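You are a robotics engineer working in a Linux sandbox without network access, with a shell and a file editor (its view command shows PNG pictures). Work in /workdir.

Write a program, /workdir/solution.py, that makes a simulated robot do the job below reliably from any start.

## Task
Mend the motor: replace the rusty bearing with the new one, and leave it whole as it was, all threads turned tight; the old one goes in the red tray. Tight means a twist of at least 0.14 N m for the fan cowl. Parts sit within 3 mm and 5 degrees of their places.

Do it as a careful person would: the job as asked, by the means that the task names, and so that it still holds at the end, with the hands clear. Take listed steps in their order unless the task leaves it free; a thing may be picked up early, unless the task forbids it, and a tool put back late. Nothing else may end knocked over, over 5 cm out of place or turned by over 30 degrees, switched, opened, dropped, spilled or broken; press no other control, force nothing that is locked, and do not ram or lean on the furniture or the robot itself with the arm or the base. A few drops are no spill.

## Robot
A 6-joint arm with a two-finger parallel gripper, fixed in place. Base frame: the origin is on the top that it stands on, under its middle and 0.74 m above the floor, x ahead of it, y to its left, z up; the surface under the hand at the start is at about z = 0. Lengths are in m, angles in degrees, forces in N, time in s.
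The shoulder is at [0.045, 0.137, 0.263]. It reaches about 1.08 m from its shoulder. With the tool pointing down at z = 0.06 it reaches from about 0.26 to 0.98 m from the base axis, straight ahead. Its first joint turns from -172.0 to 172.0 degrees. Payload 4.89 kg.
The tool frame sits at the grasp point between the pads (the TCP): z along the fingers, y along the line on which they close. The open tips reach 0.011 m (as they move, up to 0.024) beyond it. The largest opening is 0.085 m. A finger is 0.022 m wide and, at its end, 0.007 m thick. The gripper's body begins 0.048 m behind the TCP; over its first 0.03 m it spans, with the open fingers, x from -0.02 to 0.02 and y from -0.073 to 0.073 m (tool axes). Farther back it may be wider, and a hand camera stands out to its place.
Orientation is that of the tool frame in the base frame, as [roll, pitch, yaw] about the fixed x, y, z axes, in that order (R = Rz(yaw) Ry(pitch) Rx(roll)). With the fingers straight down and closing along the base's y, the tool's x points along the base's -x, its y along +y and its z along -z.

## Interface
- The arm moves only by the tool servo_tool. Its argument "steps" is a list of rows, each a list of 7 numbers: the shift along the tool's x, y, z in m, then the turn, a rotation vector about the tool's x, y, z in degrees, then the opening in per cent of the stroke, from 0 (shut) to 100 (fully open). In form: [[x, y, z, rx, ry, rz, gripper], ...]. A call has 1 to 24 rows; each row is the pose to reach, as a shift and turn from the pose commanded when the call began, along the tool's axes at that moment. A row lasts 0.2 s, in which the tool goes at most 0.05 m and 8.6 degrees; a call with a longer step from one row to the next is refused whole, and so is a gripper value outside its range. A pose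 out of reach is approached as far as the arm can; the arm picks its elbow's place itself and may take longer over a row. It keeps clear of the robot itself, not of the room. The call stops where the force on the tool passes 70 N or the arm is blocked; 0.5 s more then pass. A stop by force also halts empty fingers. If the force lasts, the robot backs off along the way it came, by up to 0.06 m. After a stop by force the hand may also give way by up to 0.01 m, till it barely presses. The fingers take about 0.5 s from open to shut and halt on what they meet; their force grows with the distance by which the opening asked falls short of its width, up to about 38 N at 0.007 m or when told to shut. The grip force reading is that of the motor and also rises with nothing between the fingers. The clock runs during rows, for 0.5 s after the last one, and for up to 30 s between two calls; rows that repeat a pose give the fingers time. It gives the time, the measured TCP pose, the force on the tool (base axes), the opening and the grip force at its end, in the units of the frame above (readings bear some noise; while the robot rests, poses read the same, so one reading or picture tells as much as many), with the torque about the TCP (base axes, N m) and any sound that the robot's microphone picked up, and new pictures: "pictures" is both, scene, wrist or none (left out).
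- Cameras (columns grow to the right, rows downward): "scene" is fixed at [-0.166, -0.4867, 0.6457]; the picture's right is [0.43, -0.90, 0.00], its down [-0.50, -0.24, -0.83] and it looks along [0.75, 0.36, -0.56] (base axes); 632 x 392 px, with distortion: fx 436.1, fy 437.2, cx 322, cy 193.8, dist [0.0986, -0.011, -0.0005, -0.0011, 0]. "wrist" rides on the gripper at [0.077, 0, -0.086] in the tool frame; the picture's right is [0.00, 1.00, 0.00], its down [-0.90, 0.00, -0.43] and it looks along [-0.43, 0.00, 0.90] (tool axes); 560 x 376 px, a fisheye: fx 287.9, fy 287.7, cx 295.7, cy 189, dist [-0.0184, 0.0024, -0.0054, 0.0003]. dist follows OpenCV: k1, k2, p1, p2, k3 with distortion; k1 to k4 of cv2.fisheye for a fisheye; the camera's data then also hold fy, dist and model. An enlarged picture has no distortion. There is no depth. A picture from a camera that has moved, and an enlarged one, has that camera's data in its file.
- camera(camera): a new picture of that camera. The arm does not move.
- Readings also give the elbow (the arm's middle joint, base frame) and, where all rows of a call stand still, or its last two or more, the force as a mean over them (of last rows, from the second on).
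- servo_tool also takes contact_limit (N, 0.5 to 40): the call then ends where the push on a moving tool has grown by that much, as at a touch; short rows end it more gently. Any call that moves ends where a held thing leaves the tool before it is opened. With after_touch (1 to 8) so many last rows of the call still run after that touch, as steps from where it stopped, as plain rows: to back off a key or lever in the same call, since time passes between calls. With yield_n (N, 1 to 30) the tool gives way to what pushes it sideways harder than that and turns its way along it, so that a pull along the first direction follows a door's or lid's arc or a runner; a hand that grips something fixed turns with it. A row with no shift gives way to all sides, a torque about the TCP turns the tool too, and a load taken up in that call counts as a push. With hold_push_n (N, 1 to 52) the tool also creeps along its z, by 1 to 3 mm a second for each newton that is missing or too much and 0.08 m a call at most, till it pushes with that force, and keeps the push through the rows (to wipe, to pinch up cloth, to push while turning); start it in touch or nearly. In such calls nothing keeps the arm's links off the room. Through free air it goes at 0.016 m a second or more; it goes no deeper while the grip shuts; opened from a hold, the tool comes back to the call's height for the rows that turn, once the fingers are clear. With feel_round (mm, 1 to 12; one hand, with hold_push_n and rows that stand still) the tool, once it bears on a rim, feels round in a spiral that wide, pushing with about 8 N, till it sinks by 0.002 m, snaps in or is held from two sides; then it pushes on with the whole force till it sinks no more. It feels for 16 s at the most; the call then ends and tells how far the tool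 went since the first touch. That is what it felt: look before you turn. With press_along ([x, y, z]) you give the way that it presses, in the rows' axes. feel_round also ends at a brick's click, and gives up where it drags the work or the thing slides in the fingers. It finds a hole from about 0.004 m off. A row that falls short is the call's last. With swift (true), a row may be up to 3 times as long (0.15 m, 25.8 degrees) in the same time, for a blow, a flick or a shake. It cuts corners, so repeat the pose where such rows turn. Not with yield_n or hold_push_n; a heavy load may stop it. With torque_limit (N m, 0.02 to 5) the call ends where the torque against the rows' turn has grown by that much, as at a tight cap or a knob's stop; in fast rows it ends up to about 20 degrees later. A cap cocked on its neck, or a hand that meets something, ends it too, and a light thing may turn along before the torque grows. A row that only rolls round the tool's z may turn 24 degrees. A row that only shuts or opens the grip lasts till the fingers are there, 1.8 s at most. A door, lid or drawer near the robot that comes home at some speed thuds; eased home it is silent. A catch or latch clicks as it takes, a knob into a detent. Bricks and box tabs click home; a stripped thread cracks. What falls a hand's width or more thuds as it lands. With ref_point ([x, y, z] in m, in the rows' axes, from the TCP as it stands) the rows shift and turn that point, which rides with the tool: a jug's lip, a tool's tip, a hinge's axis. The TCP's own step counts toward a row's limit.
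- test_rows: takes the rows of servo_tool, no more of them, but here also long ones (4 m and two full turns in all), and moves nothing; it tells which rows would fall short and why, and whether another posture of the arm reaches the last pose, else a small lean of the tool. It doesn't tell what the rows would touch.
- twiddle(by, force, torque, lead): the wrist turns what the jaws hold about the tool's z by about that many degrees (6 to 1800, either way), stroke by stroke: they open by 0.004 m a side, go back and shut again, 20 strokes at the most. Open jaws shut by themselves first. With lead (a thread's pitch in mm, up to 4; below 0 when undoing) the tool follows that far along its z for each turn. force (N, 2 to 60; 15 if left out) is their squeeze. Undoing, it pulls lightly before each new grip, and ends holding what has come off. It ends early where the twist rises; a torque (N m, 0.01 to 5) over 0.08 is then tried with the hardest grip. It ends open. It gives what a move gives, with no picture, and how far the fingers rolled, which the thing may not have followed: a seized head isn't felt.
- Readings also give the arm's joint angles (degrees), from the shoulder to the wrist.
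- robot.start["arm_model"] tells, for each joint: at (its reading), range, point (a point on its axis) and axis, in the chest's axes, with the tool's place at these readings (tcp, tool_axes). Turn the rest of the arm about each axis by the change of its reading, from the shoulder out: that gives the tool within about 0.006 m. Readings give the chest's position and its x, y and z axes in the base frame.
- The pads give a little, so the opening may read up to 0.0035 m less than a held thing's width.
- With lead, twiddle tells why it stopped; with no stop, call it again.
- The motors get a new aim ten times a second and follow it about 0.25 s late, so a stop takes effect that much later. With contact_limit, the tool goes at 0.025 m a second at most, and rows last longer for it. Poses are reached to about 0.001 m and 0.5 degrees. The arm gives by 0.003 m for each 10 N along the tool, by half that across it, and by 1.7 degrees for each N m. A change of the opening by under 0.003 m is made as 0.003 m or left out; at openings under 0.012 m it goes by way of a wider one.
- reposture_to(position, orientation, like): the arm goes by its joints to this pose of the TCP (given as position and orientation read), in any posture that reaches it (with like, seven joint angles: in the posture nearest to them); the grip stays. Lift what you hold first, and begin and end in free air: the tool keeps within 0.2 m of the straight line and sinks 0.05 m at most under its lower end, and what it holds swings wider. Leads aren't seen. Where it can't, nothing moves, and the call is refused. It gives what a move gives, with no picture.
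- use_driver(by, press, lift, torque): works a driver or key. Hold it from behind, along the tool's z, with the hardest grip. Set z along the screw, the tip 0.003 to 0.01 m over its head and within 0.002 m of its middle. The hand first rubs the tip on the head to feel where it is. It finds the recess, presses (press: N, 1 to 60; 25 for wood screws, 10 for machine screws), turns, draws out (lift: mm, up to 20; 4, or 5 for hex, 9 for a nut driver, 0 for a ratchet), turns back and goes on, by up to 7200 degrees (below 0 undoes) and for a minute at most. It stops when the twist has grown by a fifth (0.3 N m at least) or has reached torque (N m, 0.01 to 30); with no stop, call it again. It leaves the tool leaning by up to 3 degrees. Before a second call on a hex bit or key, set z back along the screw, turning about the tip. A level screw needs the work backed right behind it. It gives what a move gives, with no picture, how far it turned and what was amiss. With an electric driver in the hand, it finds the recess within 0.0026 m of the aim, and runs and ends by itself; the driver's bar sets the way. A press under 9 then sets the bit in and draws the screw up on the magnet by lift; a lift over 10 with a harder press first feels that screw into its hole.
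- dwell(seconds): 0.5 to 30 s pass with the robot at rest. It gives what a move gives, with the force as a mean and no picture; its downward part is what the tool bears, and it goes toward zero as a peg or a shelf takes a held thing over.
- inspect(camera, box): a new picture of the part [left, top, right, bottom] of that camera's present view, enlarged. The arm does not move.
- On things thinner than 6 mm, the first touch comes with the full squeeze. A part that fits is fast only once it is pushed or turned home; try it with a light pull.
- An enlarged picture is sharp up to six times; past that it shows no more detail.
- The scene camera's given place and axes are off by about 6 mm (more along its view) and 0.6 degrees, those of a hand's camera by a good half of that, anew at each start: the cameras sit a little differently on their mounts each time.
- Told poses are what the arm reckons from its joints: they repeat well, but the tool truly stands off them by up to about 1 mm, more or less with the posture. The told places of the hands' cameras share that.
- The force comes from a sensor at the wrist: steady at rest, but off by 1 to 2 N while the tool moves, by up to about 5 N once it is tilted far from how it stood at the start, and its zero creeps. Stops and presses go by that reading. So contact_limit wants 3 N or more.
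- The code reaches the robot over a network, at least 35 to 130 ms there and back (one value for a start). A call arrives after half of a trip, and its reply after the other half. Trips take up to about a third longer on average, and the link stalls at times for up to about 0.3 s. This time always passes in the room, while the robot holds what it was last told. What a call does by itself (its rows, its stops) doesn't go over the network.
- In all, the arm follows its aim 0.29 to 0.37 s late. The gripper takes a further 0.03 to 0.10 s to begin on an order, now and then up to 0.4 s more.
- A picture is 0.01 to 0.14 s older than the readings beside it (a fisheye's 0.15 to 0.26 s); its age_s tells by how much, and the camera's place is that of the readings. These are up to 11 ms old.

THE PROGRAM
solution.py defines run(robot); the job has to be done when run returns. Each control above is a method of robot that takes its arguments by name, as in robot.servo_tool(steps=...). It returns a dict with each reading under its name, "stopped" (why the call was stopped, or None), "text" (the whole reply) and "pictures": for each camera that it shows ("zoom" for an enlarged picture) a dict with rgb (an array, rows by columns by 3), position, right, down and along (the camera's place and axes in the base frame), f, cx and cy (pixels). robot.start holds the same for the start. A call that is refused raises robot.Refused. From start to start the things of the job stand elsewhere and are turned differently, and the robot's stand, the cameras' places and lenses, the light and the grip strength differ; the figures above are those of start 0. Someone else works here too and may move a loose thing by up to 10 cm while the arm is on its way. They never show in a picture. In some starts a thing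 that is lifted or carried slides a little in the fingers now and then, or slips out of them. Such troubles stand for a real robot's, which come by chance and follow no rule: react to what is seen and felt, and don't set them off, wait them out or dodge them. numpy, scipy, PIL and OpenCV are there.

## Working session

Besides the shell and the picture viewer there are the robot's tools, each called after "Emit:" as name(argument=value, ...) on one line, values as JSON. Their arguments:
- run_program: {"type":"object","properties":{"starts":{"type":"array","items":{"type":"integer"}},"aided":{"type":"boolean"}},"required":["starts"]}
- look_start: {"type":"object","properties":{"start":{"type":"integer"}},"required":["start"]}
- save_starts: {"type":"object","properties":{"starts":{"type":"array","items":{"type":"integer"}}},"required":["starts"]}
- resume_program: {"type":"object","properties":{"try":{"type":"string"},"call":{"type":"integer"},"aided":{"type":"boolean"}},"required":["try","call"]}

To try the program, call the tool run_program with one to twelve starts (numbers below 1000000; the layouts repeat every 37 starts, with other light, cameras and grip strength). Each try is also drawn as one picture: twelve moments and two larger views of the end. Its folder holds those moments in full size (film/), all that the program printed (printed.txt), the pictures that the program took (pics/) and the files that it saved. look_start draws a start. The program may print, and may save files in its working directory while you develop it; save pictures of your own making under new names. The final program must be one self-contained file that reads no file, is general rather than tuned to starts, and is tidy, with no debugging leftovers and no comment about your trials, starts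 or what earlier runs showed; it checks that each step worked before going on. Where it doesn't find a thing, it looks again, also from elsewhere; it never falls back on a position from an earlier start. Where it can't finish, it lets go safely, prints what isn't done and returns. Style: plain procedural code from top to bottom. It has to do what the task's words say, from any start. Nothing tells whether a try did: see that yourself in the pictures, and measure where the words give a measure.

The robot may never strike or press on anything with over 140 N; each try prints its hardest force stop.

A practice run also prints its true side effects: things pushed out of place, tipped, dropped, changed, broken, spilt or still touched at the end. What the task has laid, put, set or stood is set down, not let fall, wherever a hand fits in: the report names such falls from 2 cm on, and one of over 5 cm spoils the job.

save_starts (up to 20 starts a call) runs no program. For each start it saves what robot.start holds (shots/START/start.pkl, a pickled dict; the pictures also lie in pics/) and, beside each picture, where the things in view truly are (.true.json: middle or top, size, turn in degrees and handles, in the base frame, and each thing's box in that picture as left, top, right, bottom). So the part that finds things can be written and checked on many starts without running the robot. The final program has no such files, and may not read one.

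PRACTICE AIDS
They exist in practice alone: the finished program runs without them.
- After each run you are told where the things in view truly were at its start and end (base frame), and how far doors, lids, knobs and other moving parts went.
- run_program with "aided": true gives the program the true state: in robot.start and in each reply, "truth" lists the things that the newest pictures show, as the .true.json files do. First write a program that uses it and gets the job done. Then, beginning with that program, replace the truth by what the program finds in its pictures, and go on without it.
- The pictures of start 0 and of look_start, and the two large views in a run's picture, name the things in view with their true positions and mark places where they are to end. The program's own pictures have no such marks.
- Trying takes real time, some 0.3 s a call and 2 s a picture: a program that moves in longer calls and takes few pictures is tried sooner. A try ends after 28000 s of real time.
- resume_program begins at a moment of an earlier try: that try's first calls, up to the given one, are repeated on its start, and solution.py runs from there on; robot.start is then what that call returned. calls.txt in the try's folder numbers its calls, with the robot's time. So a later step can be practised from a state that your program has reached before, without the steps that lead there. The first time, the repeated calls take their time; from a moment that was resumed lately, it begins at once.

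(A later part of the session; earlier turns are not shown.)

Emit:
run_program(starts=[8024,8025,8026,8027,8028,8029,8030,8031,8032,8033,8034,8035])

```text
start 8024: the program ran to its end; ended at 646 s after 285 calls; force stops 0; side effects: none; picture: runs/080_start8024/film.png
truly, at the start (base frame, m): new bearing middle [0.706, -0.247, 0.009], turned -4.0 degrees; motor fan middle [0.55, -0.215, 0.129], turned 0.0 degrees; fan cowl middle [0.55, -0.215, 0.116], turned 0.0 degrees; red tray top [0.31, -0.24, 0.004], turned 0.0 degrees; leaflet middle [0.424, 0.043, 0.133], turned -6.0 degrees; white spares tray middle [0.706, -0.247, 0.007], turned -4.0 degrees
truly, at the end (base frame, m): motor fan middle [0.55, -0.215, 0.129], turned 0.0 degrees; fan cowl middle [0.55, -0.215, 0.116], turned 0.0 degrees; rusty bearing middle [0.3, -0.236, 0.009], turned -40.0 degrees; red tray top [0.31, -0.24, 0.004], turned 0.0 degrees; white spares tray middle [0.706, -0.247, 0.007], turned -4.0 degrees; leaflet middle [0.445, 0.044, 0.133], turned -8.0 degrees; red tray middle [0.31, -0.24, 0.015], turned 0.0 degrees
The motor is mended and the rusty bearing lies in the red tray.

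start 8025: the program ran to its end; ended at 4 s after 3 calls; force stops 0; side effects: none; picture: runs/080_start8025/film.png
truly, at the start (base frame, m): new bearing middle [0.76, -0.4, 0.008], turned 19.0 degrees; motor fan middle [0.551, -0.263, 0.129], turned 0.0 degrees; fan cowl middle [0.551, -0.263, 0.116], turned 0.0 degrees; red tray top [0.311, -0.288, 0.004], turned 0.0 degrees
truly, at the end (base frame, m): new bearing middle [0.76, -0.4, 0.008], turned 19.0 degrees; motor fan middle [0.551, -0.263, 0.129], turned 0.0 degrees; fan cowl middle [0.551, -0.263, 0.116], turned 0.0 degrees; red tray top [0.311, -0.288, 0.004], turned 0.0 degrees
Stopped: the sign hangs too near for the upper arm to pass it. Not done: park the fan cowl, park the fan, park the end shield, scrap the rusty bearing, refit the new bearing, refit the end shield, refit the fan, refit the fan cowl

start 8026: the program ran to its end; ended at 646 s after 287 calls; force stops 0; side effects: none; picture: runs/080_start8026/film.png
truly, at the start (base frame, m): new bearing middle [0.358, -0.343, 0.009], turned -164.0 degrees; motor fan middle [0.55, -0.285, 0.129], turned 180.0 degrees; fan cowl middle [0.55, -0.285, 0.116], turned 180.0 degrees; red tray top [0.79, -0.26, 0.004], turned 180.0 degrees; red tray middle [0.79, -0.26, 0.015], turned 180.0 degrees
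truly, at the end (base frame, m): motor fan middle [0.55, -0.285, 0.129], turned -180.0 degrees; fan cowl middle [0.55, -0.285, 0.116], turned 2.0 degrees; rusty bearing middle [0.789, -0.262, 0.009], turned -180.0 degrees; red tray top [0.79, -0.26, 0.004], turned 180.0 degrees; leaflet middle [0.679, -0.543, 0.133], turned -169.0 degrees; white spares tray middle [0.358, -0.343, 0.007], turned -164.0 degrees; red tray middle [0.79, -0.26, 0.015], turned 180.0 degrees
The motor is mended and the rusty bearing lies in the red tray.

start 8027: the program ran to its end; ended at 719 s after 299 calls; force stops 0; side effects: none; picture: runs/080_start8027/film.png
truly, at the start (base frame, m): new bearing middle [0.719, -0.262, 0.009], turned -5.0 degrees; motor fan middle [0.5, -0.165, 0.129], turned 0.0 degrees; fan cowl middle [0.5, -0.165, 0.116], turned 0.0 degrees; red tray top [0.26, -0.19, 0.004], turned 0.0 degrees; leaflet middle [0.434, 0.126, 0.133], turned 10.0 degrees
truly, at the end (base frame, m): motor fan middle [0.5, -0.165, 0.129], turned 0.0 degrees; fan cowl middle [0.5, -0.165, 0.116], turned 4.0 degrees; rusty bearing middle [0.242, -0.197, 0.009], turned -66.0 degrees; red tray top [0.26, -0.19, 0.004], turned 0.0 degrees; leaflet middle [0.441, 0.13, 0.133], turned 9.0 degrees; red tray middle [0.26, -0.19, 0.015], turned 0.0 degrees; white spares tray middle [0.719, -0.262, 0.007], turned -5.0 degrees
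end shield: the fingers did not get hold of it
The motor is mended and the rusty bearing lies in the red tray.

start 8028: the program ran to its end; ended at 657 s after 274 calls; force stops 0; side effects: none; picture: runs/080_start8028/film.png
truly, at the start (base frame, m): new bearing middle [0.382, -0.308, 0.009], turned -151.0 degrees; motor fan middle [0.55, -0.285, 0.129], turned -180.0 degrees; fan cowl middle [0.55, -0.285, 0.116], turned -180.0 degrees; red tray top [0.79, -0.26, 0.004], turned -180.0 degrees; white spares tray middle [0.382, -0.308, 0.007], turned -151.0 degrees; leaflet middle [0.642, -0.566, 0.133], turned 169.0 degrees; red tray middle [0.79, -0.26, 0.015], turned -180.0 degrees
truly, at the end (base frame, m): motor fan middle [0.55, -0.285, 0.129], turned -180.0 degrees; fan cowl middle [0.55, -0.285, 0.116], turned -1.0 degrees; rusty bearing middle [0.789, -0.261, 0.009], turned -179.0 degrees; red tray top [0.79, -0.26, 0.004], turned -180.0 degrees; white spares tray middle [0.382, -0.308, 0.007], turned -151.0 degrees; leaflet middle [0.642, -0.566, 0.133], turned 169.0 degrees; red tray middle [0.79, -0.26, 0.015], turned -180.0 degrees
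The motor is mended and the rusty bearing lies in the red tray.

start 8029: the program ran to its end; ended at 659 s after 284 calls; force stops 0; side effects: none; picture: runs/080_start8029/film.png
truly, at the start (base frame, m): new bearing middle [0.768, -0.273, 0.009], turned -32.0 degrees; motor fan middle [0.55, -0.165, 0.129], turned 0.0 degrees; fan cowl middle [0.55, -0.165, 0.116], turned 0.0 degrees; red tray top [0.31, -0.19, 0.004], turned 0.0 degrees; leaflet middle [0.619, 0.054, 0.133], turned -2.0 degrees
truly, at the end (base frame, m): motor fan middle [0.55, -0.165, 0.129], turned 2.0 degrees; fan cowl middle [0.55, -0.165, 0.116], turned -1.0 degrees; rusty bearing middle [0.304, -0.186, 0.009], turned -120.0 degrees; red tray top [0.31, -0.19, 0.004], turned 0.0 degrees; leaflet middle [0.619, 0.054, 0.133], turned -2.0 degrees; red tray middle [0.31, -0.19, 0.015], turned 0.0 degrees; white spares tray middle [0.768, -0.273, 0.007], turned -32.0 degrees
end shield: it slipped out of the fingers
The motor is mended and the rusty bearing lies in the red tray.

start 8030: the program ran to its end; ended at 693 s after 297 calls; force stops 0; side effects: none; picture: runs/080_start8030/film.png
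truly, at the start (base frame, m): new bearing middle [0.737, -0.341, 0.009], turned -7.0 degrees; motor fan middle [0.55, -0.215, 0.129], turned 0.0 degrees; fan cowl middle [0.55, -0.215, 0.116], turned 0.0 degrees; red tray top [0.31, -0.24, 0.004], turned 0.0 degrees; red tray middle [0.31, -0.24, 0.015], turned 0.0 degrees; leaflet middle [0.54, -0.027, 0.133], turned -5.0 degrees
truly, at the end (base frame, m): motor fan middle [0.55, -0.215, 0.129], turned 0.0 degrees; fan cowl middle [0.55, -0.215, 0.116], turned 14.0 degrees; rusty bearing middle [0.311, -0.238, 0.009], turned -131.0 degrees; red tray top [0.31, -0.24, 0.004], turned 0.0 degrees; leaflet middle [0.54, -0.027, 0.133], turned -5.0 degrees; white spares tray middle [0.737, -0.341, 0.007], turned -7.0 degrees; red tray middle [0.31, -0.24, 0.015], turned 0.0 degrees
fan cowl: it is not between the fingers
The motor is mended and the rusty bearing lies in the red tray.

start 8031: the program ran to its end; ended at 673 s after 285 calls; force stops 0; side effects: none; picture: runs/080_start8031/film.png
truly, at the start (base frame, m): new bearing middle [0.613, -0.275, 0.009], turned 21.0 degrees; motor fan middle [0.55, -0.115, 0.129], turned 0.0 degrees; fan cowl middle [0.55, -0.115, 0.116], turned 0.0 degrees; red tray top [0.31, -0.14, 0.004], turned 0.0 degrees; leaflet middle [0.499, 0.119, 0.133], turned 10.0 degrees
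truly, at the end (base frame, m): motor fan middle [0.55, -0.115, 0.129], turned 0.0 degrees; fan cowl middle [0.55, -0.115, 0.116], turned 2.0 degrees; rusty bearing middle [0.299, -0.142, 0.009], turned -119.0 degrees; red tray top [0.31, -0.14, 0.004], turned 0.0 degrees; leaflet middle [0.499, 0.119, 0.133], turned 10.0 degrees; white spares tray middle [0.613, -0.275, 0.007], turned 21.0 degrees; red tray middle [0.31, -0.14, 0.015], turned 0.0 degrees
The motor is mended and the rusty bearing lies in the red tray.

start 8032: the program ran to its end; ended at 853 s after 374 calls; force stops 0; side effects: none; picture: runs/080_start8032/film.png
truly, at the start (base frame, m): new bearing middle [0.564, -0.345, 0.009], turned -28.0 degrees; motor fan middle [0.45, -0.215, 0.129], turned 0.0 degrees; fan cowl middle [0.45, -0.215, 0.116], turned 0.0 degrees; red tray top [0.21, -0.24, 0.004], turned 0.0 degrees; leaflet middle [0.409, 0.007, 0.133], turned 4.0 degrees
truly, at the end (base frame, m): motor fan middle [0.45, -0.215, 0.129], turned 164.0 degrees; fan cowl middle [0.45, -0.215, 0.116], turned 6.0 degrees; rusty bearing middle [0.202, -0.268, 0.009], turned -152.0 degrees; red tray top [0.206, -0.273, 0.004], turned -13.0 degrees; leaflet middle [0.403, -0.041, 0.133], turned 28.0 degrees; white spares tray middle [0.578, -0.35, 0.007], turned -28.0 degrees; red tray middle [0.206, -0.273, 0.015], turned -13.0 degrees
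fan: it slipped out of the fingers
fan: it had to be stood up first
new bearing: it sits askew in the fingers
The motor is mended and the rusty bearing lies in the red tray.

start 8033: the program ran to its end; ended at 628 s after 286 calls; force stops 0; side effects: none; picture: runs/080_start8033/film.png
truly, at the start (base frame, m): new bearing middle [0.328, -0.384, 0.008], turned 111.0 degrees; motor fan middle [0.265, -0.6, 0.129], turned 90.0 degrees; fan cowl middle [0.265, -0.6, 0.116], turned 90.0 degrees; red tray top [0.29, -0.84, 0.004], turned 90.0 degrees; leaflet middle [-0.045, -0.597, 0.133], turned 87.0 degrees
truly, at the end (base frame, m): motor fan middle [0.265, -0.6, 0.129], turned 90.0 degrees; fan cowl middle [0.265, -0.6, 0.116], turned -91.0 degrees; rusty bearing middle [0.29, -0.84, 0.008], turned 90.0 degrees; red tray top [0.29, -0.84, 0.004], turned 90.0 degrees; leaflet middle [-0.045, -0.597, 0.133], turned 87.0 degrees; white spares tray middle [0.328, -0.384, 0.007], turned 111.0 degrees; red tray middle [0.29, -0.84, 0.015], turned 90.0 degrees
The motor is mended and the rusty bearing lies in the red tray.

start 8034: the program ran to its end; ended at 667 s after 280 calls; force stops 0; side effects: none; picture: runs/080_start8034/film.png
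truly, at the start (base frame, m): new bearing middle [0.725, -0.275, 0.009], turned 36.0 degrees; motor fan middle [0.5, -0.215, 0.129], turned 0.0 degrees; fan cowl middle [0.5, -0.215, 0.116], turned 0.0 degrees; red tray top [0.26, -0.24, 0.004], turned 0.0 degrees; leaflet middle [0.413, 0.049, 0.133], turned -3.0 degrees
truly, at the end (base frame, m): motor fan middle [0.5, -0.215, 0.129], turned 0.0 degrees; fan cowl middle [0.5, -0.215, 0.116], turned 4.0 degrees; rusty bearing middle [0.242, -0.247, 0.009], turned -58.0 degrees; red tray top [0.26, -0.24, 0.004], turned 0.0 degrees; leaflet middle [0.457, 0.042, 0.133], turned -4.0 degrees; red tray middle [0.26, -0.24, 0.015], turned 0.0 degrees; white spares tray middle [0.725, -0.275, 0.007], turned 36.0 degrees
The motor is mended and the rusty bearing lies in the red tray.

start 8035: the program ran to its end; ended at 678 s after 297 calls; force stops 0; side effects: none; picture: runs/080_start8035/film.png
truly, at the start (base frame, m): new bearing middle [0.407, -0.625, 0.009], turned -58.0 degrees; motor fan middle [0.343, -0.435, 0.129], turned -45.0 degrees; fan cowl middle [0.343, -0.435, 0.116], turned -45.0 degrees; red tray top [0.156, -0.283, 0.004], turned -45.0 degrees; red tray middle [0.156, -0.283, 0.015], turned -45.0 degrees
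truly, at the end (base frame, m): motor fan middle [0.343, -0.435, 0.129], turned -50.0 degrees; fan cowl middle [0.343, -0.435, 0.116], turned -43.0 degrees; rusty bearing middle [0.153, -0.276, 0.009], turned -166.0 degrees; red tray top [0.156, -0.283, 0.004], turned -45.0 degrees; leaflet middle [0.537, -0.25, 0.133], turned -46.0 degrees; white spares tray middle [0.407, -0.625, 0.007], turned -58.0 degrees; red tray middle [0.156, -0.283, 0.015], turned -45.0 degrees
end shield: it slipped out of the fingers
The motor is mended and the rusty bearing lies in the red tray.
```

```bash
cd /workdir && cmp dev/main.py solution.py && echo same && ls runs | tail -14 && ls runs/080_start8032 && cat runs/080_start8032/printed.txt | head -30
```

```text
same
078_start8023
079_start8020
080_start8024
080_start8025
080_start8026
080_start8027
080_start8028
080_start8029
080_start8030
080_start8031
080_start8032
080_start8033
080_start8034
080_start8035
calls.txt
film
film.png
pics
printed.txt
solution.py
fan: it slipped out of the fingers
fan: it had to be stood up first
new bearing: it sits askew in the fingers
The motor is mended and the rusty bearing lies in the red tray.
```

View /workdir/runs/080_start8032/film.png

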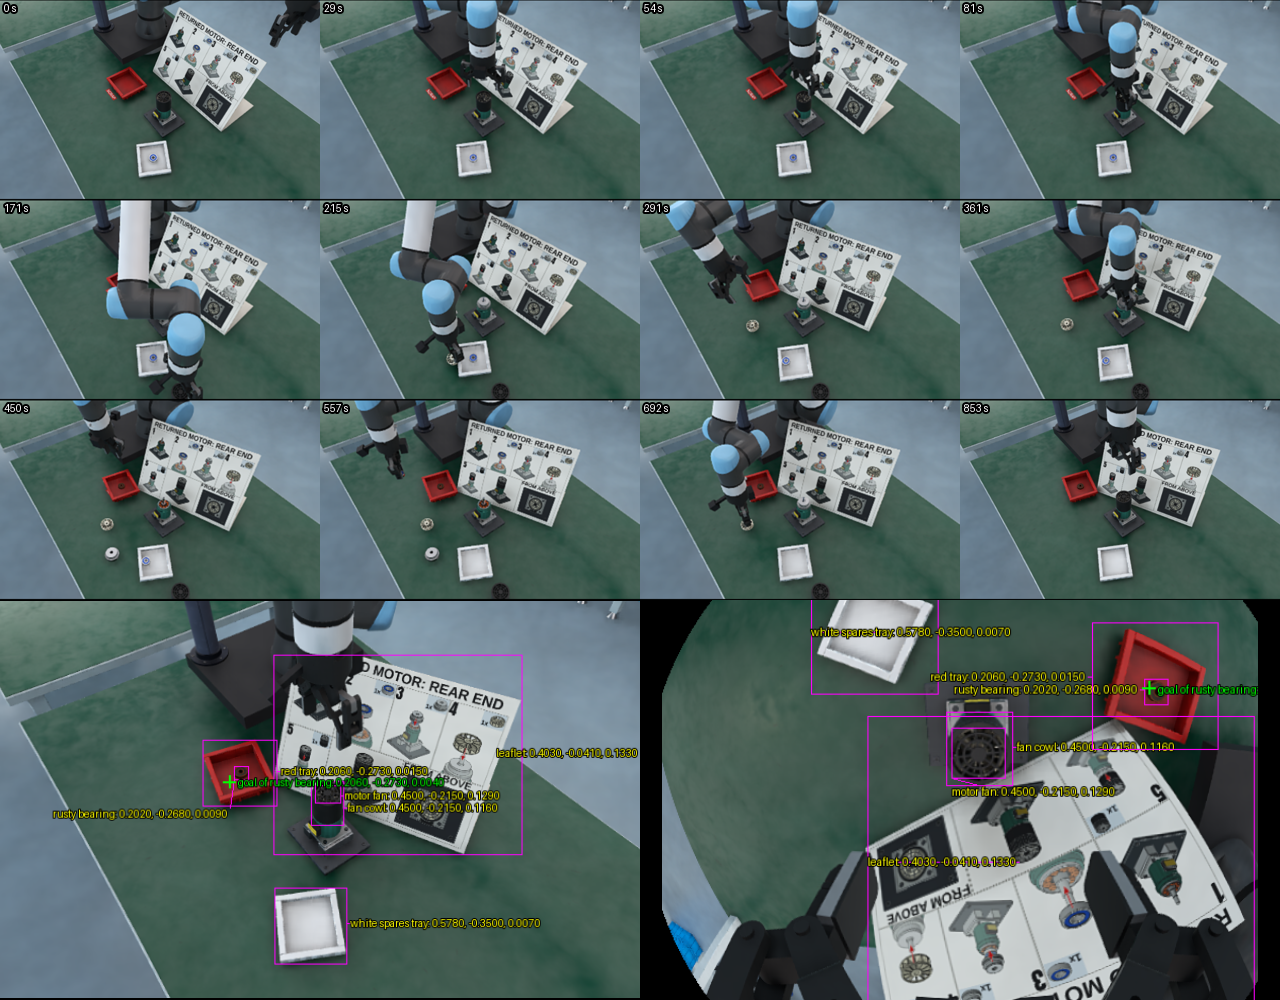

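```bash
cd /workdir && sed -n 400,760p solution.py
```

```text
            adopt_measured_pose()
            raise NoRoom("the arm does not reach that way")
        if arm.held and abs(reading["grip_width"] - arm.held.width) > 0.005:
            bench.seen[arm.held], arm.held = measured_place()[:2], None
            raise Retry("it slipped out of the fingers")
        if "left the tool" not in stop and (stop or done == 1):
            return bool(stop)
    raise Unfinished("a move does not come to its end")


def at_height(z):
    return np.array([*arm.place[:2], z])


def rise(z, step=0.02):
    if arm.place[2] < z:
        move(at_height(z), step=step)


def lower(z, step=0.005):
    """Go down feeling for a touch; return whether there was one."""
    return move(at_height(z), step=step, contact_limit=4)


def open_to(width):
    arm.opening = float(min(100, 100 * width / STROKE))
    arm.held = None
    move()


def go_over(xy, z, turn=None):
    """Cross at a safe height with the fingers down, then come down to z over a place."""
    turn = working_turn(xy) if turn is None else turn
    if np.linalg.norm(xy - arm.place[:2]) < 0.02 and (arm.turn.inv() * turn).magnitude() < 0.2:
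        height = max(z, arm.place[2])
        move([*xy, height], turn)
    else:
        height = max(z, CARRY_HEIGHT)
        rise(CARRY_HEIGHT)
        if angle(arm.turn.apply(UP), -UP) > 5 or first_joint(arm.place) < arm.least_angle - 1:
            move([*at_ease(arm.place[:2]), arm.place[2]], straightened(arm.turn), step=0.02)
        move([*at_ease(xy), height], straightened(turn), step=0.02 if arm.held else 0.04)
    miss = np.linalg.norm(measured_place() - [*xy, height])
    if miss > 0.0012 or (measured_turn().inv() * turn).magnitude() > 0.012:
        adopt_measured_pose()
        move([*xy, height], turn, step=0.02)
    if height > z + 0.001 and move([*xy, z], step=0.01, contact_limit=6):
        rise(CARRY_HEIGHT)
        raise Retry("something is in the way")


def reachable(place, turn):
    shift, swing = path_to(np.array(place), turn)
    reply = arm.robot.test_rows(steps=[[*shift.tolist(), *swing.tolist(), arm.opening]])
    return "short" not in reply["text"]


# ---------------------------------------------------------------- looking

def corrected(pic):
    """A wrist picture with the camera's measured offset added to its place."""
    return dict(pic, position=pic["position"] + measured_turn().apply(arm.camera_error))


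def wrist_picture():
    return corrected(arm.robot.camera(camera="wrist")["pictures"]["wrist"])


def close_up(point, radius):
    """An enlarged wrist picture of the surroundings of a point."""
    start = arm.robot.start
    lens = start["pictures"]["wrist"]
    since = measured_turn() * Rotation.from_euler("xyz", start["orientation"], degrees=True).inv()
    lens = dict(lens, position=measured_place() + since.apply(lens["position"] - start["position"]),
                **{axis: since.apply(lens[axis]) for axis in ("right", "down", "along")})
    size = np.array(lens["rgb"].shape[1::-1])
    half = int(np.clip(lens["f"] * radius / np.linalg.norm(point - lens["position"]), 20, size.min() / 2))
    middle = np.clip(project(lens, point), half, size - half).astype(int)
    reply = arm.robot.inspect(camera="wrist", box=[*(middle - half).tolist(), *(middle + half).tolist()])
    return corrected(reply["pictures"]["zoom"])


def look_at(part, top, span=0.012, rises=(-0.005, 0, 0.005)):
    """The pose of a part that a close-up shows about upright with its top near a point, or None."""
    guess = Pose(np.array(top, float), UP)
    pose, share = pose_in(close_up(guess.top, part.width / 2 + span + 0.005), part, guess, span, rises)
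    return pose if share >= LEAST_SHARE and above_bench(part, pose) else None


def behind_motor(points):
    """How far points lie behind the motor, as seen from the bench's front edge."""
    return (bench.motor - points[..., :2]) @ bench.front


def on_shaft(pose):
    return np.linalg.norm(pose.top[:2] - bench.motor) < 0.005 and tilt(pose) < 20


def look_on_motor(part):
    """The part's pose if it is on the shaft, at its seat or above it."""
    top = part.seat + part.height
    go_over(bench.motor, max(0.19, top + 0.06))
    pose = look_at(part, [*bench.motor, top + 0.008], rises=np.arange(-0.008, 0.013, 0.004))
    return pose if pose and on_shaft(pose) else None


def look_in_hand(part):
    """The pose of the part between the fingers."""
    guess = measured_place() + (part.height - part.reach) * UP
    return look_at(part, guess, 0.008, (-0.008, -0.004, 0, 0.004))


def look_around(part):
    """The part's pose, seen from close by, if it stands anywhere in the wrist camera's view."""
    below = np.array([*arm.place[:2], part.height + 0.002])
    scores, grid = ring_scores(wrist_picture(), part.rings, below, UP, 0.33, 0.001)
    scores *= behind_motor(grid) < LEAFLET_DISTANCE + (0.12 if part is NEW else 0)  # spares may lie beside it
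    for point in peaks(scores, grid, 3, 0.02, 0.33):
        pose = look_at(part, point)
        if pose and part is SHIELD:  # its hollow side can pass for its top
            turned = Pose(pose.top - part.height * UP, -UP)
            turned, share = pose_in(close_up(pose.top, 0.045), part, turned, 0.012, np.arange(-4, 2) * 0.005)
            if share > 0.85:
                return turned
        if pose:
            go_over(pose.top[:2], pose.top[2] + 0.06)
            return look_at(part, pose.top)
    return None


def examine(part, point):
    """The share that two views show of the part, however it lies near a point, and its pose."""
    pics, poses = [], []
    for way in circle(1, 8)[:, :2]:
        xy = at_ease(point[:2] + 0.6 * (CARRY_HEIGHT - point[2]) * way)
        turn = camera_toward(xy, way)
        if behind_motor(xy) < 0.02 and reachable([*xy, CARRY_HEIGHT], turn):
            go_over(xy, CARRY_HEIGHT, turn)
            pics.append(close_up(point, 0.06))
            poses += likely_poses(pics[-1], part, point)
    rated = [(shares_seen(pics, part, pose) + [0], pose) for pose in poses]
    shares, pose = max(rated, key=lambda trial: sum(trial[0]), default=([0, 0], None))
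    return shares[1], pose


def hover(near):
    """Stand as nearly over a place as is easy, with the bench on both sides of the hand in view."""
    xy = at_ease(near)
    go_over(xy, CARRY_HEIGHT, camera_toward(xy, bench.front, 150))


def turn_round(near):
    """Stand high over a place three ways, so that the bench all round it can be seen."""
    xy = at_ease(near, 0.42, 0.78)
    for roll in (-120, 0, 120):
        go_over(xy, SURVEY_HEIGHT, pointing_down(xy, roll))
        yield


def viewpoints(near):
    """Go to ever more places from which the bench round a point can be seen."""
    for ahead in (0, 0.02, 0.1):
        hover(near + ahead * bench.front)
        yield
    yield from turn_round(bench.motor)
    for side in (0.25, -0.25):
        yield from turn_round(bench.motor + 0.15 * bench.front + side * bench.along)


def survey():
    """Pictures of the whole bench from high over the motor."""
    return [smoothed(wrist_picture()) for _ in turn_round(bench.motor)]


def changed_places():
    """The motor's top and the places on the bench that no longer look as they did at first."""
    grid = level_grid([*bench.motor, 0.015], 0.45, 0.003)
    changed = False
    for first, now in zip(bench.at_first, survey()):
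        change = np.log((colours(now, grid) + 12) / (colours(first, grid) + 12))
        changed |= np.linalg.norm(change - np.nanmedian(change, (0, 1)), axis=-1) > 0.3
    changed &= behind_motor(grid) < LEAFLET_DISTANCE
    changed &= np.linalg.norm(grid[..., :2] - bench.motor, axis=-1) > 0.05
    blots = ndimage.gaussian_filter(1.0 * ndimage.binary_opening(changed), 4)
    return [np.array([*bench.motor, SHAFT_TIP]), *(spot + 0.01 * UP for spot in peaks(blots, grid, 10, 0.05, 0.2))]


def search_bench(part):
    """The pose of a loose part: it is looked for standing first, then lying in any way."""
    for _ in viewpoints(bench.seen[part]):
        pose = look_around(part)
        if pose:
            return pose
    arm.least_angle = MAST_ANGLE
    trials = []
    for point in changed_places():
        trials.append(examine(part, point))
        share, pose = max(trials, key=lambda trial: trial[0])
        if share > 0.72:
            break
    if share < LEAST_SHARE:
        raise Unfinished(f"the {part.name} is nowhere to be seen")
    return pose


def find_tray():
    """Stand over the red tray and note its middle."""
    for _ in viewpoints(bench.tray):
        for _ in range(3):
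            middle = red_tray(wrist_picture(), arm.place[:2], 0.35)
            if middle is None:
                break
            bench.tray = middle
            if np.linalg.norm(at_ease(middle) - arm.place[:2]) < 0.03:
                return
            hover(middle)
    raise Unfinished("the red tray is nowhere to be seen")


def room_round(free, pitch):
    """For each point of a grid, the distance to the nearest one that is not free."""
    return pitch * ndimage.distance_transform_edt(np.pad(ndimage.median_filter(free, 3), 1))[1:-1, 1:-1]


def handy(grid, slack=0):
    """Which points of a grid lie well in front of the motor and in easy reach."""
    offsets = grid[..., :2] - bench.motor
    reach = np.linalg.norm(grid[..., :2] - BASE_AXIS, axis=-1)
    in_front = (offsets @ bench.front > 0.12 - slack) & (np.linalg.norm(offsets, axis=-1) > 0.21 - slack)
    in_swing = first_joint(grid) > max(MAST_ANGLE, arm.least_angle - 150 * slack)
    return in_front & in_swing & (reach > 0.37) & (reach < 0.83 + slack)


def free_spot():
    """A place on the bare bench with room for a part and the fingers."""
    for slack, side in product((0, 0.03, 0.06), (0, 0.12, -0.12)):
        hover(bench.motor + 0.23 * bench.front + side * bench.along)
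        grid = level_grid(at_height(0), 0.3, 0.004)
        room = room_round(is_green(colours(smoothed(wrist_picture()), grid)), 0.004)
        distance = np.linalg.norm(grid[..., :2] - bench.motor, axis=-1)
        usable = handy(grid, slack) & (room > 0.06)
        if usable.any():
            return best((1 + np.minimum(room, 0.08) - 0.2 * distance) * usable, grid)[1][:2]
    raise Unfinished("there is no free place on the bench")


def can_lean(spot, way):
    """Whether the arm can lay the hand down from a place in a direction, its own joints well up."""
    wrist = spot + HAND_LENGTH * way
    aside = (np.degrees(np.arctan2(way[1], way[0])) - first_joint(wrist) + 180) % 360 - 180
    return way @ bench.front > 0.4 and 35 < abs(aside) < 80 and 0.42 < np.linalg.norm(wrist - BASE_AXIS) < 0.8


def turning_place():
    """A place on the bare bench and a direction from it in which the hand has room to lie down."""
    grid = level_grid([*bench.motor, 0], 0.9, 0.005)
    bare = np.any([is_green(colours(pic, grid)) for pic in survey()], 0)
    outline = cv2.convexHull(cv2.findNonZero(bare.astype(np.uint8)))
    beyond = cv2.fillConvexPoly(np.zeros(bare.shape, np.uint8), outline, 1) == 0
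    clearance = room_round(bare | beyond, 0.005)

    def merit(spot, way):
        lane = (spot + np.outer(np.arange(0, 0.31, 0.02), way) - grid[0, 0, :2]) / 0.005
        room = ndimage.map_coordinates(clearance, lane.T, order=0).min()
        return min(room, 0.1) - 0.1 * np.linalg.norm(spot - bench.motor)

    spots = grid[handy(grid) & (room_round(bare, 0.005) > 0.07)][::7, :2]
    options = [(spot, way) for spot in spots for way in circle(1, 24)[:, :2] if can_lean(spot, way)]
    if not options:
        raise Unfinished("there is no room on the bench to turn a part over")
    return max(options, key=lambda option: merit(*option))


# ---------------------------------------------------------------- finding the motor

def feel_way(place, turn=None):
    if move(place, turn, step=0.02, contact_limit=10):
        raise Unfinished("the way to the motor is blocked")


def turn_about(point, swing):
    """Swing the hand round a point by a rotation vector, in short chords."""
    count = int(np.ceil(np.linalg.norm(swing) / 5))
    chord = Rotation.from_rotvec(swing / count, degrees=True)
    for _ in range(count):
        feel_way(point + chord.apply(arm.place - point), chord * arm.turn)


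def approach(xy):
    """Bring the hand from its start to high over a place, keeping the arm off the sign and the mast."""
    heading = Rotation.from_euler("z", first_joint(arm.place), degrees=True)
    behind_sign = (xy - arm.place[:2]) @ bench.front > SIGN_DISTANCE
    if behind_sign and SIGN_DISTANCE + (BASE_AXIS - xy) @ bench.front < SHOULDER_SWEEP:
        raise Unfinished("the sign hangs too near for the upper arm to pass it")
    if behind_sign:  # the hand is tipped up over it, the elbow neither sinking nor drawing back
        just_over_wrist = arm.place + heading.apply([-WRIST_OFFSET, 0, HAND_LENGTH + 0.006])
        turn_about(just_over_wrist, heading.apply([0, -60, 0]))
        feel_way(at_height(max(arm.place[2], SIGN_CLEARANCE)))
    if first_joint(arm.place) < MAST_ANGLE:
        turn_about([*BASE_AXIS, 0], (MAST_ANGLE - first_joint(arm.place)) * UP)
    if behind_sign:
        feel_way([*at_ease(xy, 0, 0.49), SIGN_CLEARANCE], straightened(arm.turn))
    else:
        here = arm.place[:2]
        outward = at_ease(here, 0.45, 1) - here
        forward = np.clip((xy - here) @ bench.front - 0.28, 0, 0.06) - min(0, outward @ bench.front)
        feel_way([*(here + outward + forward * bench.front), arm.place[2]])
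    feel_way([*xy, SURVEY_HEIGHT])


def calibrate(guess):
    """Find the motor's axis and the wrist camera's offset from three views of the cowl."""
    blocks, tops = [], []
    for roll in (120, 0, -120):
        go_over(guess, CARRY_HEIGHT, pointing_down(guess, roll))
        pose = look_at(COWL, [*guess, COWL_TOP], 0.016, (-0.008, -0.004, 0, 0.004, 0.008))
        if not pose:
            return False
        blocks.append(np.hstack([-measured_turn().as_matrix(), np.eye(3)[:, :2]]))
        tops.append(pose.top - COWL_TOP * UP)
    blocks, tops = np.vstack(blocks), np.concatenate(tops)
    answer = np.linalg.lstsq(blocks, tops, rcond=None)[0]
    if np.abs(blocks @ answer - tops).max() > 0.0015:
        return False
    arm.camera_error += answer[:3]
    bench.motor = answer[3:]
    return True


def find_motor():
    """Pick the motor and the red tray out of the scene picture, then measure from close by."""
    for attempt in range(3):
        scene = arm.robot.camera(camera="scene")["pictures"]["scene"]
        for guess in motor_candidates(scene):
            bench.tray = red_tray(scene, guess, 0.35)
            if bench.tray is None:
                continue
            bench.motor, bench.along = guess, swung(unit(guess - bench.tray), -TRAY_SKEW)
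            bench.front = swung(bench.along, -90)
            approach(guess)
            go_over(guess, SURVEY_HEIGHT - 0.04, pointing_down(guess, 120))
            pose = look_at(COWL, [*guess, COWL_TOP], 0.06, (-0.007, 0, 0.007))
            if pose and calibrate(pose.top[:2]):
                return
            rise(SURVEY_HEIGHT)
        move(at_height(0.45 + 0.08 * attempt), step=0.02, contact_limit=8)
    raise Unfinished("the motor is nowhere to be seen")


def spare_leaflet():
    """If the leaflet stands in the shoulder's sweep, swing little farther than the motor needs."""
    grid = level_grid([*BASE_AXIS, 0], SHOULDER_SWEEP, 0.005)
    in_sweep = np.linalg.norm(grid[..., :2] - BASE_AXIS, axis=-1) < SHOULDER_SWEEP
    views = sum(colours(pic, grid).min(-1) > 1.6 * bench_brightness(pic) for pic in bench.at_first)
    if (views[in_sweep] >= 2).sum() * 0.005**2 > 0.0025:
        arm.least_angle = max(MAST_ANGLE, first_joint(bench.motor) - 6)


# ---------------------------------------------------------------- handling the parts

def gripping_turn(pose, spin=0):
```

```bash
cd /workdir && sed -n 760,1051p solution.py
```

```text
def gripping_turn(pose, spin=0):
    """How to hold the hand across a loose part's width, the fingers clear of its neighbours."""
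    xy = pose.top[:2]
    way = working_turn(xy).apply([1, 0, 0])
    if lies_flat(pose):
        gaps = [np.r_[xy - other, 0] for other in bench.seen.values() if np.linalg.norm(xy - other) > 0.03]
        gap = min(gaps, key=np.linalg.norm, default=way)
        if np.linalg.norm(gap) < 0.11 and np.linalg.norm(xy - bench.motor) > 0.16:
            way = gap if gap @ way > 0 else -gap
        way = swung(way[:2], spin)
    else:
        camera = xy + 0.08 * unit(pose.normal[:2]) - bench.motor
        crowded = np.linalg.norm(camera) < 0.08 or camera @ bench.front < -0.02
        way = -pose.normal if crowded and way @ pose.normal < 0 else pose.normal
    beside_motor = pose.top[2] < COWL.seat and np.linalg.norm(xy - bench.motor) < 0.09
    return leaning(xy, way, -15) if beside_motor else camera_toward(xy, way)


def reach_round(part, pose, turn, shift=0):
    """Lower the open fingers round a part, a little aside if asked; return whether they get there."""
    middle = pose.top - part.height / 2 * pose.normal
    deeper = 0.0035 if part is OLD and on_shaft(pose) else 0.008 * np.hypot(*pose.normal[:2])
    z = max(FINGERTIP, middle[2] + part.reach - part.height / 2 - deeper)
    try:
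        go_over(middle[:2] + turn.apply([shift, 0, -0.012])[:2], z + 0.045, turn)
        if not lower(z, step=0.004) or arm.place[2] < z + 0.003:
            return True
    except Retry:
        pass
    rise(z + 0.045)
    return False


def feel_for_room(part, pose):
    """Try one way after another to get the narrowly opened fingers round a hemmed-in part."""
    open_to(part.width + 0.006)
    spins = (0, 22, -22, 45, -45, 68, -68, 90) if lies_flat(pose) else (0,)
    return any(reach_round(part, pose, gripping_turn(pose, spin), shift)
               for spin in spins for shift in (0.008, -0.008))


def grasp(part, pose, turn):
    """Get the fingers round a part, see that it is still there and shut them."""
    open_to(part.width + 0.025)
    if not reach_round(part, pose, turn):
        if on_shaft(pose) or not feel_for_room(part, pose):
            raise NoRoom("the fingers do not go down round it")
    elif tilt(pose) < UPRIGHT:
        there = look_at(part, pose.top, 0.008, (0,))
        if not there or np.linalg.norm(there.top - pose.top) > 0.004:
            raise Retry("it is not between the fingers")
    open_to(0)
    if abs(arm.reading["grip_width"] - part.width) > 0.004:
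        raise Retry("the fingers did not get hold of it")
    arm.held = part


def unscrew():
    """Turn the held cowl until it has come off its thread."""
    for _ in range(3):
        reading = call("twiddle", by=-1440, lead=-2, force=30, torque=0.6)
        adopt_measured_pose()
        if "still held" in reading["text"]:
            return
        if "rose" in reading["text"]:  # it rests against the start of its thread
            call("twiddle", by=180, lead=2, force=30, torque=COWL_TWIST)
    arm.held = None
    raise Retry("it does not come off its thread")


def pull_off():
    """Draw the held part up until it is free, giving way sideways so that it does not jam."""
    start = measured_place()[2]
    while push() < -3 or measured_place()[2] < start + 0.004:
        if push() < -50 or arm.place[2] > start + 0.05:
            raise Retry("it is stuck")
        give = SIDEWAYS_GIVE * np.array(arm.reading["wrist_force"][:2])
        move(arm.place + [*give, 0.003], step=0.002)


def release(part):
    bench.seen[part] = arm.place[:2]
    open_to(part.width + 0.015)
    rise(part.height + 0.06)


def set_down(part, xy, turn):
    """Lower the held part until it bears on the bench, and let go."""
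    go_over(xy, part.reach + 0.03, turn)
    if not lower(0.012, step=0.002):
        raise Retry("nothing bears it")
    release(part)


def stand_up(part, pose):
    """Set a toppled part down as nearly upright as the hand can turn it, so that it rights itself."""
    arm.least_angle = MAST_ANGLE
    spot, way = turning_place()
    grasp(part, pose, gripping_turn(pose))
    pull_off()
    if tilt(pose) > 135:
        set_down(part, spot, camera_toward(spot, way))
        pose = Pose(np.array([*spot, 0]), -UP)
        grasp(part, pose, leaning(spot, way, LEAN_CAMERA_DOWN))
    x, _, z = arm.turn.inv().apply(pose.normal)
    lean = np.clip(np.degrees(np.arctan2(x, -z)), LEAN_CAMERA_DOWN, LEAN_CAMERA_UP)
    set_down(part, spot, leaning(spot, way, lean))


def take(part):
    """Get a part into the hand, upright, from the motor or from wherever it lies."""
    open_to(STROKE)
    by_motor = np.linalg.norm(bench.seen[part] - bench.motor) < 0.1
    pose = by_motor and look_on_motor(part) or search_bench(part)
    bench.seen[part] = pose.top[:2]
    if on_shaft(pose):
        grasp(part, Pose(np.array([*bench.motor, pose.top[2]]), UP), working_turn(bench.motor))
        if part is COWL:
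            unscrew()
        else:
            pull_off()
        rise(SHAFT_TIP + part.reach + 0.015, step=0.005)
    elif tilt(pose) < UPRIGHT:
        grasp(part, pose, gripping_turn(pose))
    else:
        stand_up(part, pose)
        raise Retry("it had to be stood up first")
    rise(CARRY_HEIGHT)


def park(part):
    """Stand the held part on a free place of the bench."""
    pose = Pose(np.array([*free_spot(), part.height]), UP)
    set_down(part, pose.top[:2], gripping_turn(pose))
    if not look_at(part, pose.top, 0.016):
        raise Retry("it does not stand where it was put")


def scrap(part):
    """Lay the held part in the red tray, leaning the hand toward where the arm is at ease."""
    find_tray()
    way = at_ease(bench.tray, farthest=0.88) - bench.tray
    lean = np.degrees(np.arcsin(min(0.65, np.linalg.norm(way) / HAND_LENGTH)))
    turn = leaning(bench.tray, way, lean) if lean > 2 else working_turn(bench.tray)
    z = TRAY_FLOOR + FINGERTIP + 0.004  # fingertips pressed on the light tray would make it jump
    go_over(bench.tray, z + 0.025, turn)
    lower(z, step=0.002)
    release(part)
    if not in_tray(part):
        raise Retry("it does not lie in the red tray")


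def in_tray(part):
    """Whether the part is seen lying on the floor of the red tray."""
    find_tray()
    pose = look_at(part, [*bench.tray, TRAY_FLOOR + part.height], 0.05, (0,))
    return bool(pose) and pose.top[2] < TRAY_FLOOR + part.height + 0.01


def put_on_shaft(part):
    """Line the held part up with the shaft and lower it until it bears just above its seat."""
    bench.seen[part] = bench.motor
    go_over(bench.motor, SHAFT_TIP + part.reach + 0.02)
    pose = look_in_hand(part)
    if not pose or tilt(pose) > 6 or np.linalg.norm(pose.top[:2] - bench.motor) > 0.005:
        park(part)
        raise Retry("it sits askew in the fingers")
    underside = pose.top - part.height * pose.normal - measured_place()
    move([*(bench.motor - underside[:2]), arm.place[2]])
    seated = part.seat - underside[2]
    lower(seated - 0.003, step=0.003)
    if measured_place()[2] > seated + 0.0045:
        move(hold_push_n=14, feel_round=3)
    if measured_place()[2] > seated + (0.018 if part is NEW else 0.007):
        rise(CARRY_HEIGHT, step=0.005)
        park(part)
        raise Retry("it does not go onto the shaft")


def press_home(part):
    """Press a part down the shaft with the fingertips, one on either side of the shaft."""
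    home = part.seat + part.height + FINGERTIP
    open_to(part.width + 0.015)
    go_over(bench.motor, SHAFT_TIP + FINGERTIP + 0.012)
    open_to(part.press_gap)
    lower(home - 0.004, step=0.003)
    if measured_place()[2] > home + (0.018 if part is NEW else 0.007):
        raise Retry("it stands too high to be pressed")
    while not (arm.snapped and part is not NEW) and arm.place[2] > home - 0.03:
        if push() > (42 if part is NEW and measured_place()[2] < home + 0.0015 else 52):
            break
        arm.opening = 100 * arm.reading["grip_width"] / STROKE
        move(arm.place - 0.002 * UP, step=0.001)
    gap = measured_place()[2] - home
    rise(measured_place()[2] + 0.003, step=0.005)
    rise(CARRY_HEIGHT - 0.02)
    if gap > 0.002 or not (arm.snapped or part is NEW):
        raise Retry("it did not go home")


def screw_on(part):
    """Turn the held cowl onto its thread, then try that it bears the twist."""
    for _ in range(2):
        reading = call("twiddle", by=1440, lead=2, force=30, torque=COWL_TWIST)
        if "rose" in reading["text"]:
            break
    adopt_measured_pose()
    open_to(0)
    for _ in range(12):
        move(turn=arm.turn * Rotation.from_rotvec([0, 0, 0.7], degrees=True))
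        twist = arm.reading["moment"][2]
        if twist > 0.8 * COWL_TWIST:
            break
    open_to(STROKE)
    if twist < 0.8 * COWL_TWIST:
        raise Retry("it does not turn tight")


def refit(part):
    """Fix the held part to the motor and see that it sits in its place."""
    arm.snapped = False
    put_on_shaft(part)
    if part is COWL:
        screw_on(part)
    else:
        press_home(part)
    open_to(STROKE)
    pose = look_on_motor(part)
    if not pose or tilt(pose) > 4 or pose.top[2] > part.seat + part.height + 0.003:
        raise Retry("it does not sit in its place")


def relax():
    """Take the strain off the arm, open the fingers and lift them clear."""
    arm.held = None
    move(measured_place())
    open_to(min(STROKE, arm.reading["grip_width"] + 0.015))
    rise(CARRY_HEIGHT, step=0.01)


def handle(part, deliver):
    """Take a part and deliver it, beginning afresh whenever that goes wrong."""
    for _ in range(TRIES):
        try:
            if arm.held is not part:
                take(part)
            deliver(part)
            return
        except Retry as trouble:
            reason = f"{part.name}: {trouble}"
            print(reason)
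            if arm.held is None or arm.place[2] < CARRY_HEIGHT - 0.001:
                relax()
            if isinstance(trouble, NoRoom) and deliver is scrap and in_tray(part):
                return
    raise Unfinished(reason)


def let_go_safely():
    """Set down what is held and lift the open hand clear."""
    try:
        if arm.held:
            rise(CARRY_HEIGHT, step=0.005)
            park(arm.held)
        relax()
    except (Unfinished, Retry, arm.robot.Refused) as trouble:
        print(f"The hand could not be cleared: {trouble}.")


def run(robot):
    vars(arm).update(robot=robot, reading=robot.start, opening=100.0, held=None, snapped=False,
                     camera_error=np.zeros(3), least_angle=MAST_ANGLE)
    adopt_measured_pose()
    steps = [(COWL, park), (FAN, park), (SHIELD, park), (OLD, scrap),
             (NEW, refit), (SHIELD, refit), (FAN, refit), (COWL, refit)]
    try:
        find_motor()
        bench.at_first = survey()
        spare_leaflet()
        bench.seen = dict.fromkeys((COWL, FAN, SHIELD, OLD, NEW), bench.motor)
        bench.seen[NEW] = search_bench(NEW).top[:2]
        while steps:
            handle(*steps[0])
            steps.pop(0)
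        steps.append((OLD, scrap))  # it may have been moved since
        if not in_tray(OLD):
            handle(OLD, scrap)
        go_over(bench.motor, SURVEY_HEIGHT - 0.05)
        print("The motor is mended and the rusty bearing lies in the red tray.")
    except (Unfinished, Retry, robot.Refused) as trouble:
        let_go_safely()
        print(f"Stopped: {trouble}. Not done:", ", ".join(f"{do.__name__} the {part.name}" for part, do in steps))
```

```bash
cd /workdir && cut -c1-260 runs/080_start8032/calls.txt | sed -n 1,150p; ls runs/080_start8032/film; cat dev/t21.py; cat dev/mk.sh
```

```text
1 0.1 s camera
2 2.8 s servo_tool
3 17.0 s servo_tool
4 22.2 s servo_tool
5 22.2 s inspect
6 24.2 s servo_tool
7 24.2 s inspect
8 28.7 s servo_tool
9 28.7 s inspect
10 33.0 s servo_tool
11 33.0 s inspect
12 35.1 s servo_tool
13 35.1 s camera
14 39.5 s servo_tool
15 39.5 s camera
16 43.7 s servo_tool
17 43.8 s camera
18 48.9 s servo_tool
19 52.2 s servo_tool
20 52.2 s camera
21 52.5 s inspect
22 54.0 s servo_tool
23 56.1 s servo_tool
24 62.8 s servo_tool
25 62.9 s inspect
26 64.2 s servo_tool
27 66.8 s servo_tool
28 68.9 s servo_tool
29 70.3 s servo_tool
30 70.3 s inspect
31 71.8 s servo_tool
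32 73.2 s servo_tool
33 75.5 s servo_tool
34 79.1 s servo_tool
35 79.1 s inspect
36 80.9 s servo_tool
37 143.7 s twiddle
38 147.2 s servo_tool
39 148.6 s servo_tool
40 151.5 s servo_tool
41 151.6 s camera
42 154.9 s servo_tool
43 161.6 s servo_tool
44 165.7 s servo_tool
45 167.2 s servo_tool
46 169.1 s servo_tool
47 169.2 s inspect
48 170.8 s servo_tool
49 173.0 s servo_tool
50 175.7 s servo_tool
51 177.4 s servo_tool
52 177.5 s inspect
53 179.1 s servo_tool
54 180.4 s servo_tool
55 181.8 s servo_tool
56 185.3 s servo_tool
57 185.4 s inspect
58 186.9 s servo_tool
59 188.5 s servo_tool
60 190.0 s servo_tool
61 191.6 s servo_tool
62 193.7 s servo_tool
63 195.2 s servo_tool
64 198.0 s servo_tool
65 199.4 s servo_tool
66 200.9 s servo_tool
67 202.2 s servo_tool
68 204.0 s servo_tool
69 205.4 s servo_tool
70 205.4 s camera
71 205.8 s inspect
72 207.2 s servo_tool
73 208.5 s servo_tool
74 214.8 s servo_tool
75 214.8 s inspect
76 217.4 s servo_tool
77 220.0 s servo_tool
78 220.0 s camera
79 224.4 s servo_tool
80 224.4 s camera
81 228.8 s servo_tool
82 228.8 s camera
83 230.6 s servo_tool
84 235.7 s servo_tool
85 238.1 s servo_tool
86 244.7 s servo_tool
87 248.2 s servo_tool
88 249.8 s servo_tool
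89 251.3 s servo_tool
90 252.8 s servo_tool
91 254.4 s servo_tool
92 255.9 s servo_tool
93 258.9 s servo_tool
94 264.1 s servo_tool
95 266.0 s servo_tool
96 267.7 s servo_tool
97 275.1 s servo_tool
98 279.0 s servo_tool
99 280.5 s servo_tool
100 282.3 s servo_tool
101 283.6 s servo_tool
102 285.1 s servo_tool
103 289.1 s servo_tool
104 290.6 s servo_tool
105 292.3 s servo_tool
106 297.5 s servo_tool
107 300.0 s servo_tool
108 300.1 s camera
109 300.4 s inspect
110 301.8 s servo_tool
111 308.4 s servo_tool
112 308.4 s inspect
113 310.0 s servo_tool
114 311.4 s servo_tool
115 312.7 s servo_tool
116 314.0 s servo_tool
117 317.6 s servo_tool
118 317.6 s inspect
119 319.4 s servo_tool
120 322.6 s servo_tool
121 324.7 s servo_tool
122 324.8 s camera
123 327.1 s servo_tool
124 334.5 s servo_tool
125 338.5 s servo_tool
126 340.1 s servo_tool
127 341.8 s servo_tool
128 341.8 s inspect
129 343.4 s servo_tool
130 346.0 s servo_tool
131 348.3 s servo_tool
132 350.3 s servo_tool
133 350.3 s inspect
134 351.9 s servo_tool
135 353.3 s servo_tool
136 355.5 s servo_tool
137 359.0 s servo_tool
138 359.1 s inspect
139 360.6 s servo_tool
140 362.2 s servo_tool
141 363.7 s servo_tool
142 365.3 s servo_tool
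143 368.4 s servo_tool
144 369.9 s servo_tool
145 373.5 s servo_tool
146 373.5 s camera
147 375.1 s servo_tool
148 382.5 s servo_tool
149 386.5 s servo_tool
150 388.0 s servo_tool
00_0s.png
01_29s.png
02_54s.png
03_81s.png
04_171s.png
05_215s.png
06_291s.png
07_361s.png
08_450s.png
09_557s.png
10_692s.png
11_853s.png
import re,sys,glob
for f in sorted(glob.glob(sys.argv[1])):
    print('==',f); hist=[]
    for l in open(f):
        m=re.match(r'(\d+) (\S+) t=(\S+) p=\[(.*?)\].*j1=(\S+) j2=(\S+)',l)
        if m: hist.append((m[1],m[2],m[3],m[4],float(m[5]),float(m[6])))
        m=re.match(r'\s+true leaflet \[(.*?)\]',l)
        if m:
            print('  leaflet',m[1],'| last',hist[-1:], '| min j1',min([h[4] for h in hist],default=None),'max j2',max([h[5] for h in hist],default=None)); hist=[]
#!/bin/bash
cat /workdir/dev/main.py /workdir/dev/wrap.py | sed "s/__INJECT__/${1:-0}/" > /workdir/solution.py; python -m py_compile /workdir/solution.py
```

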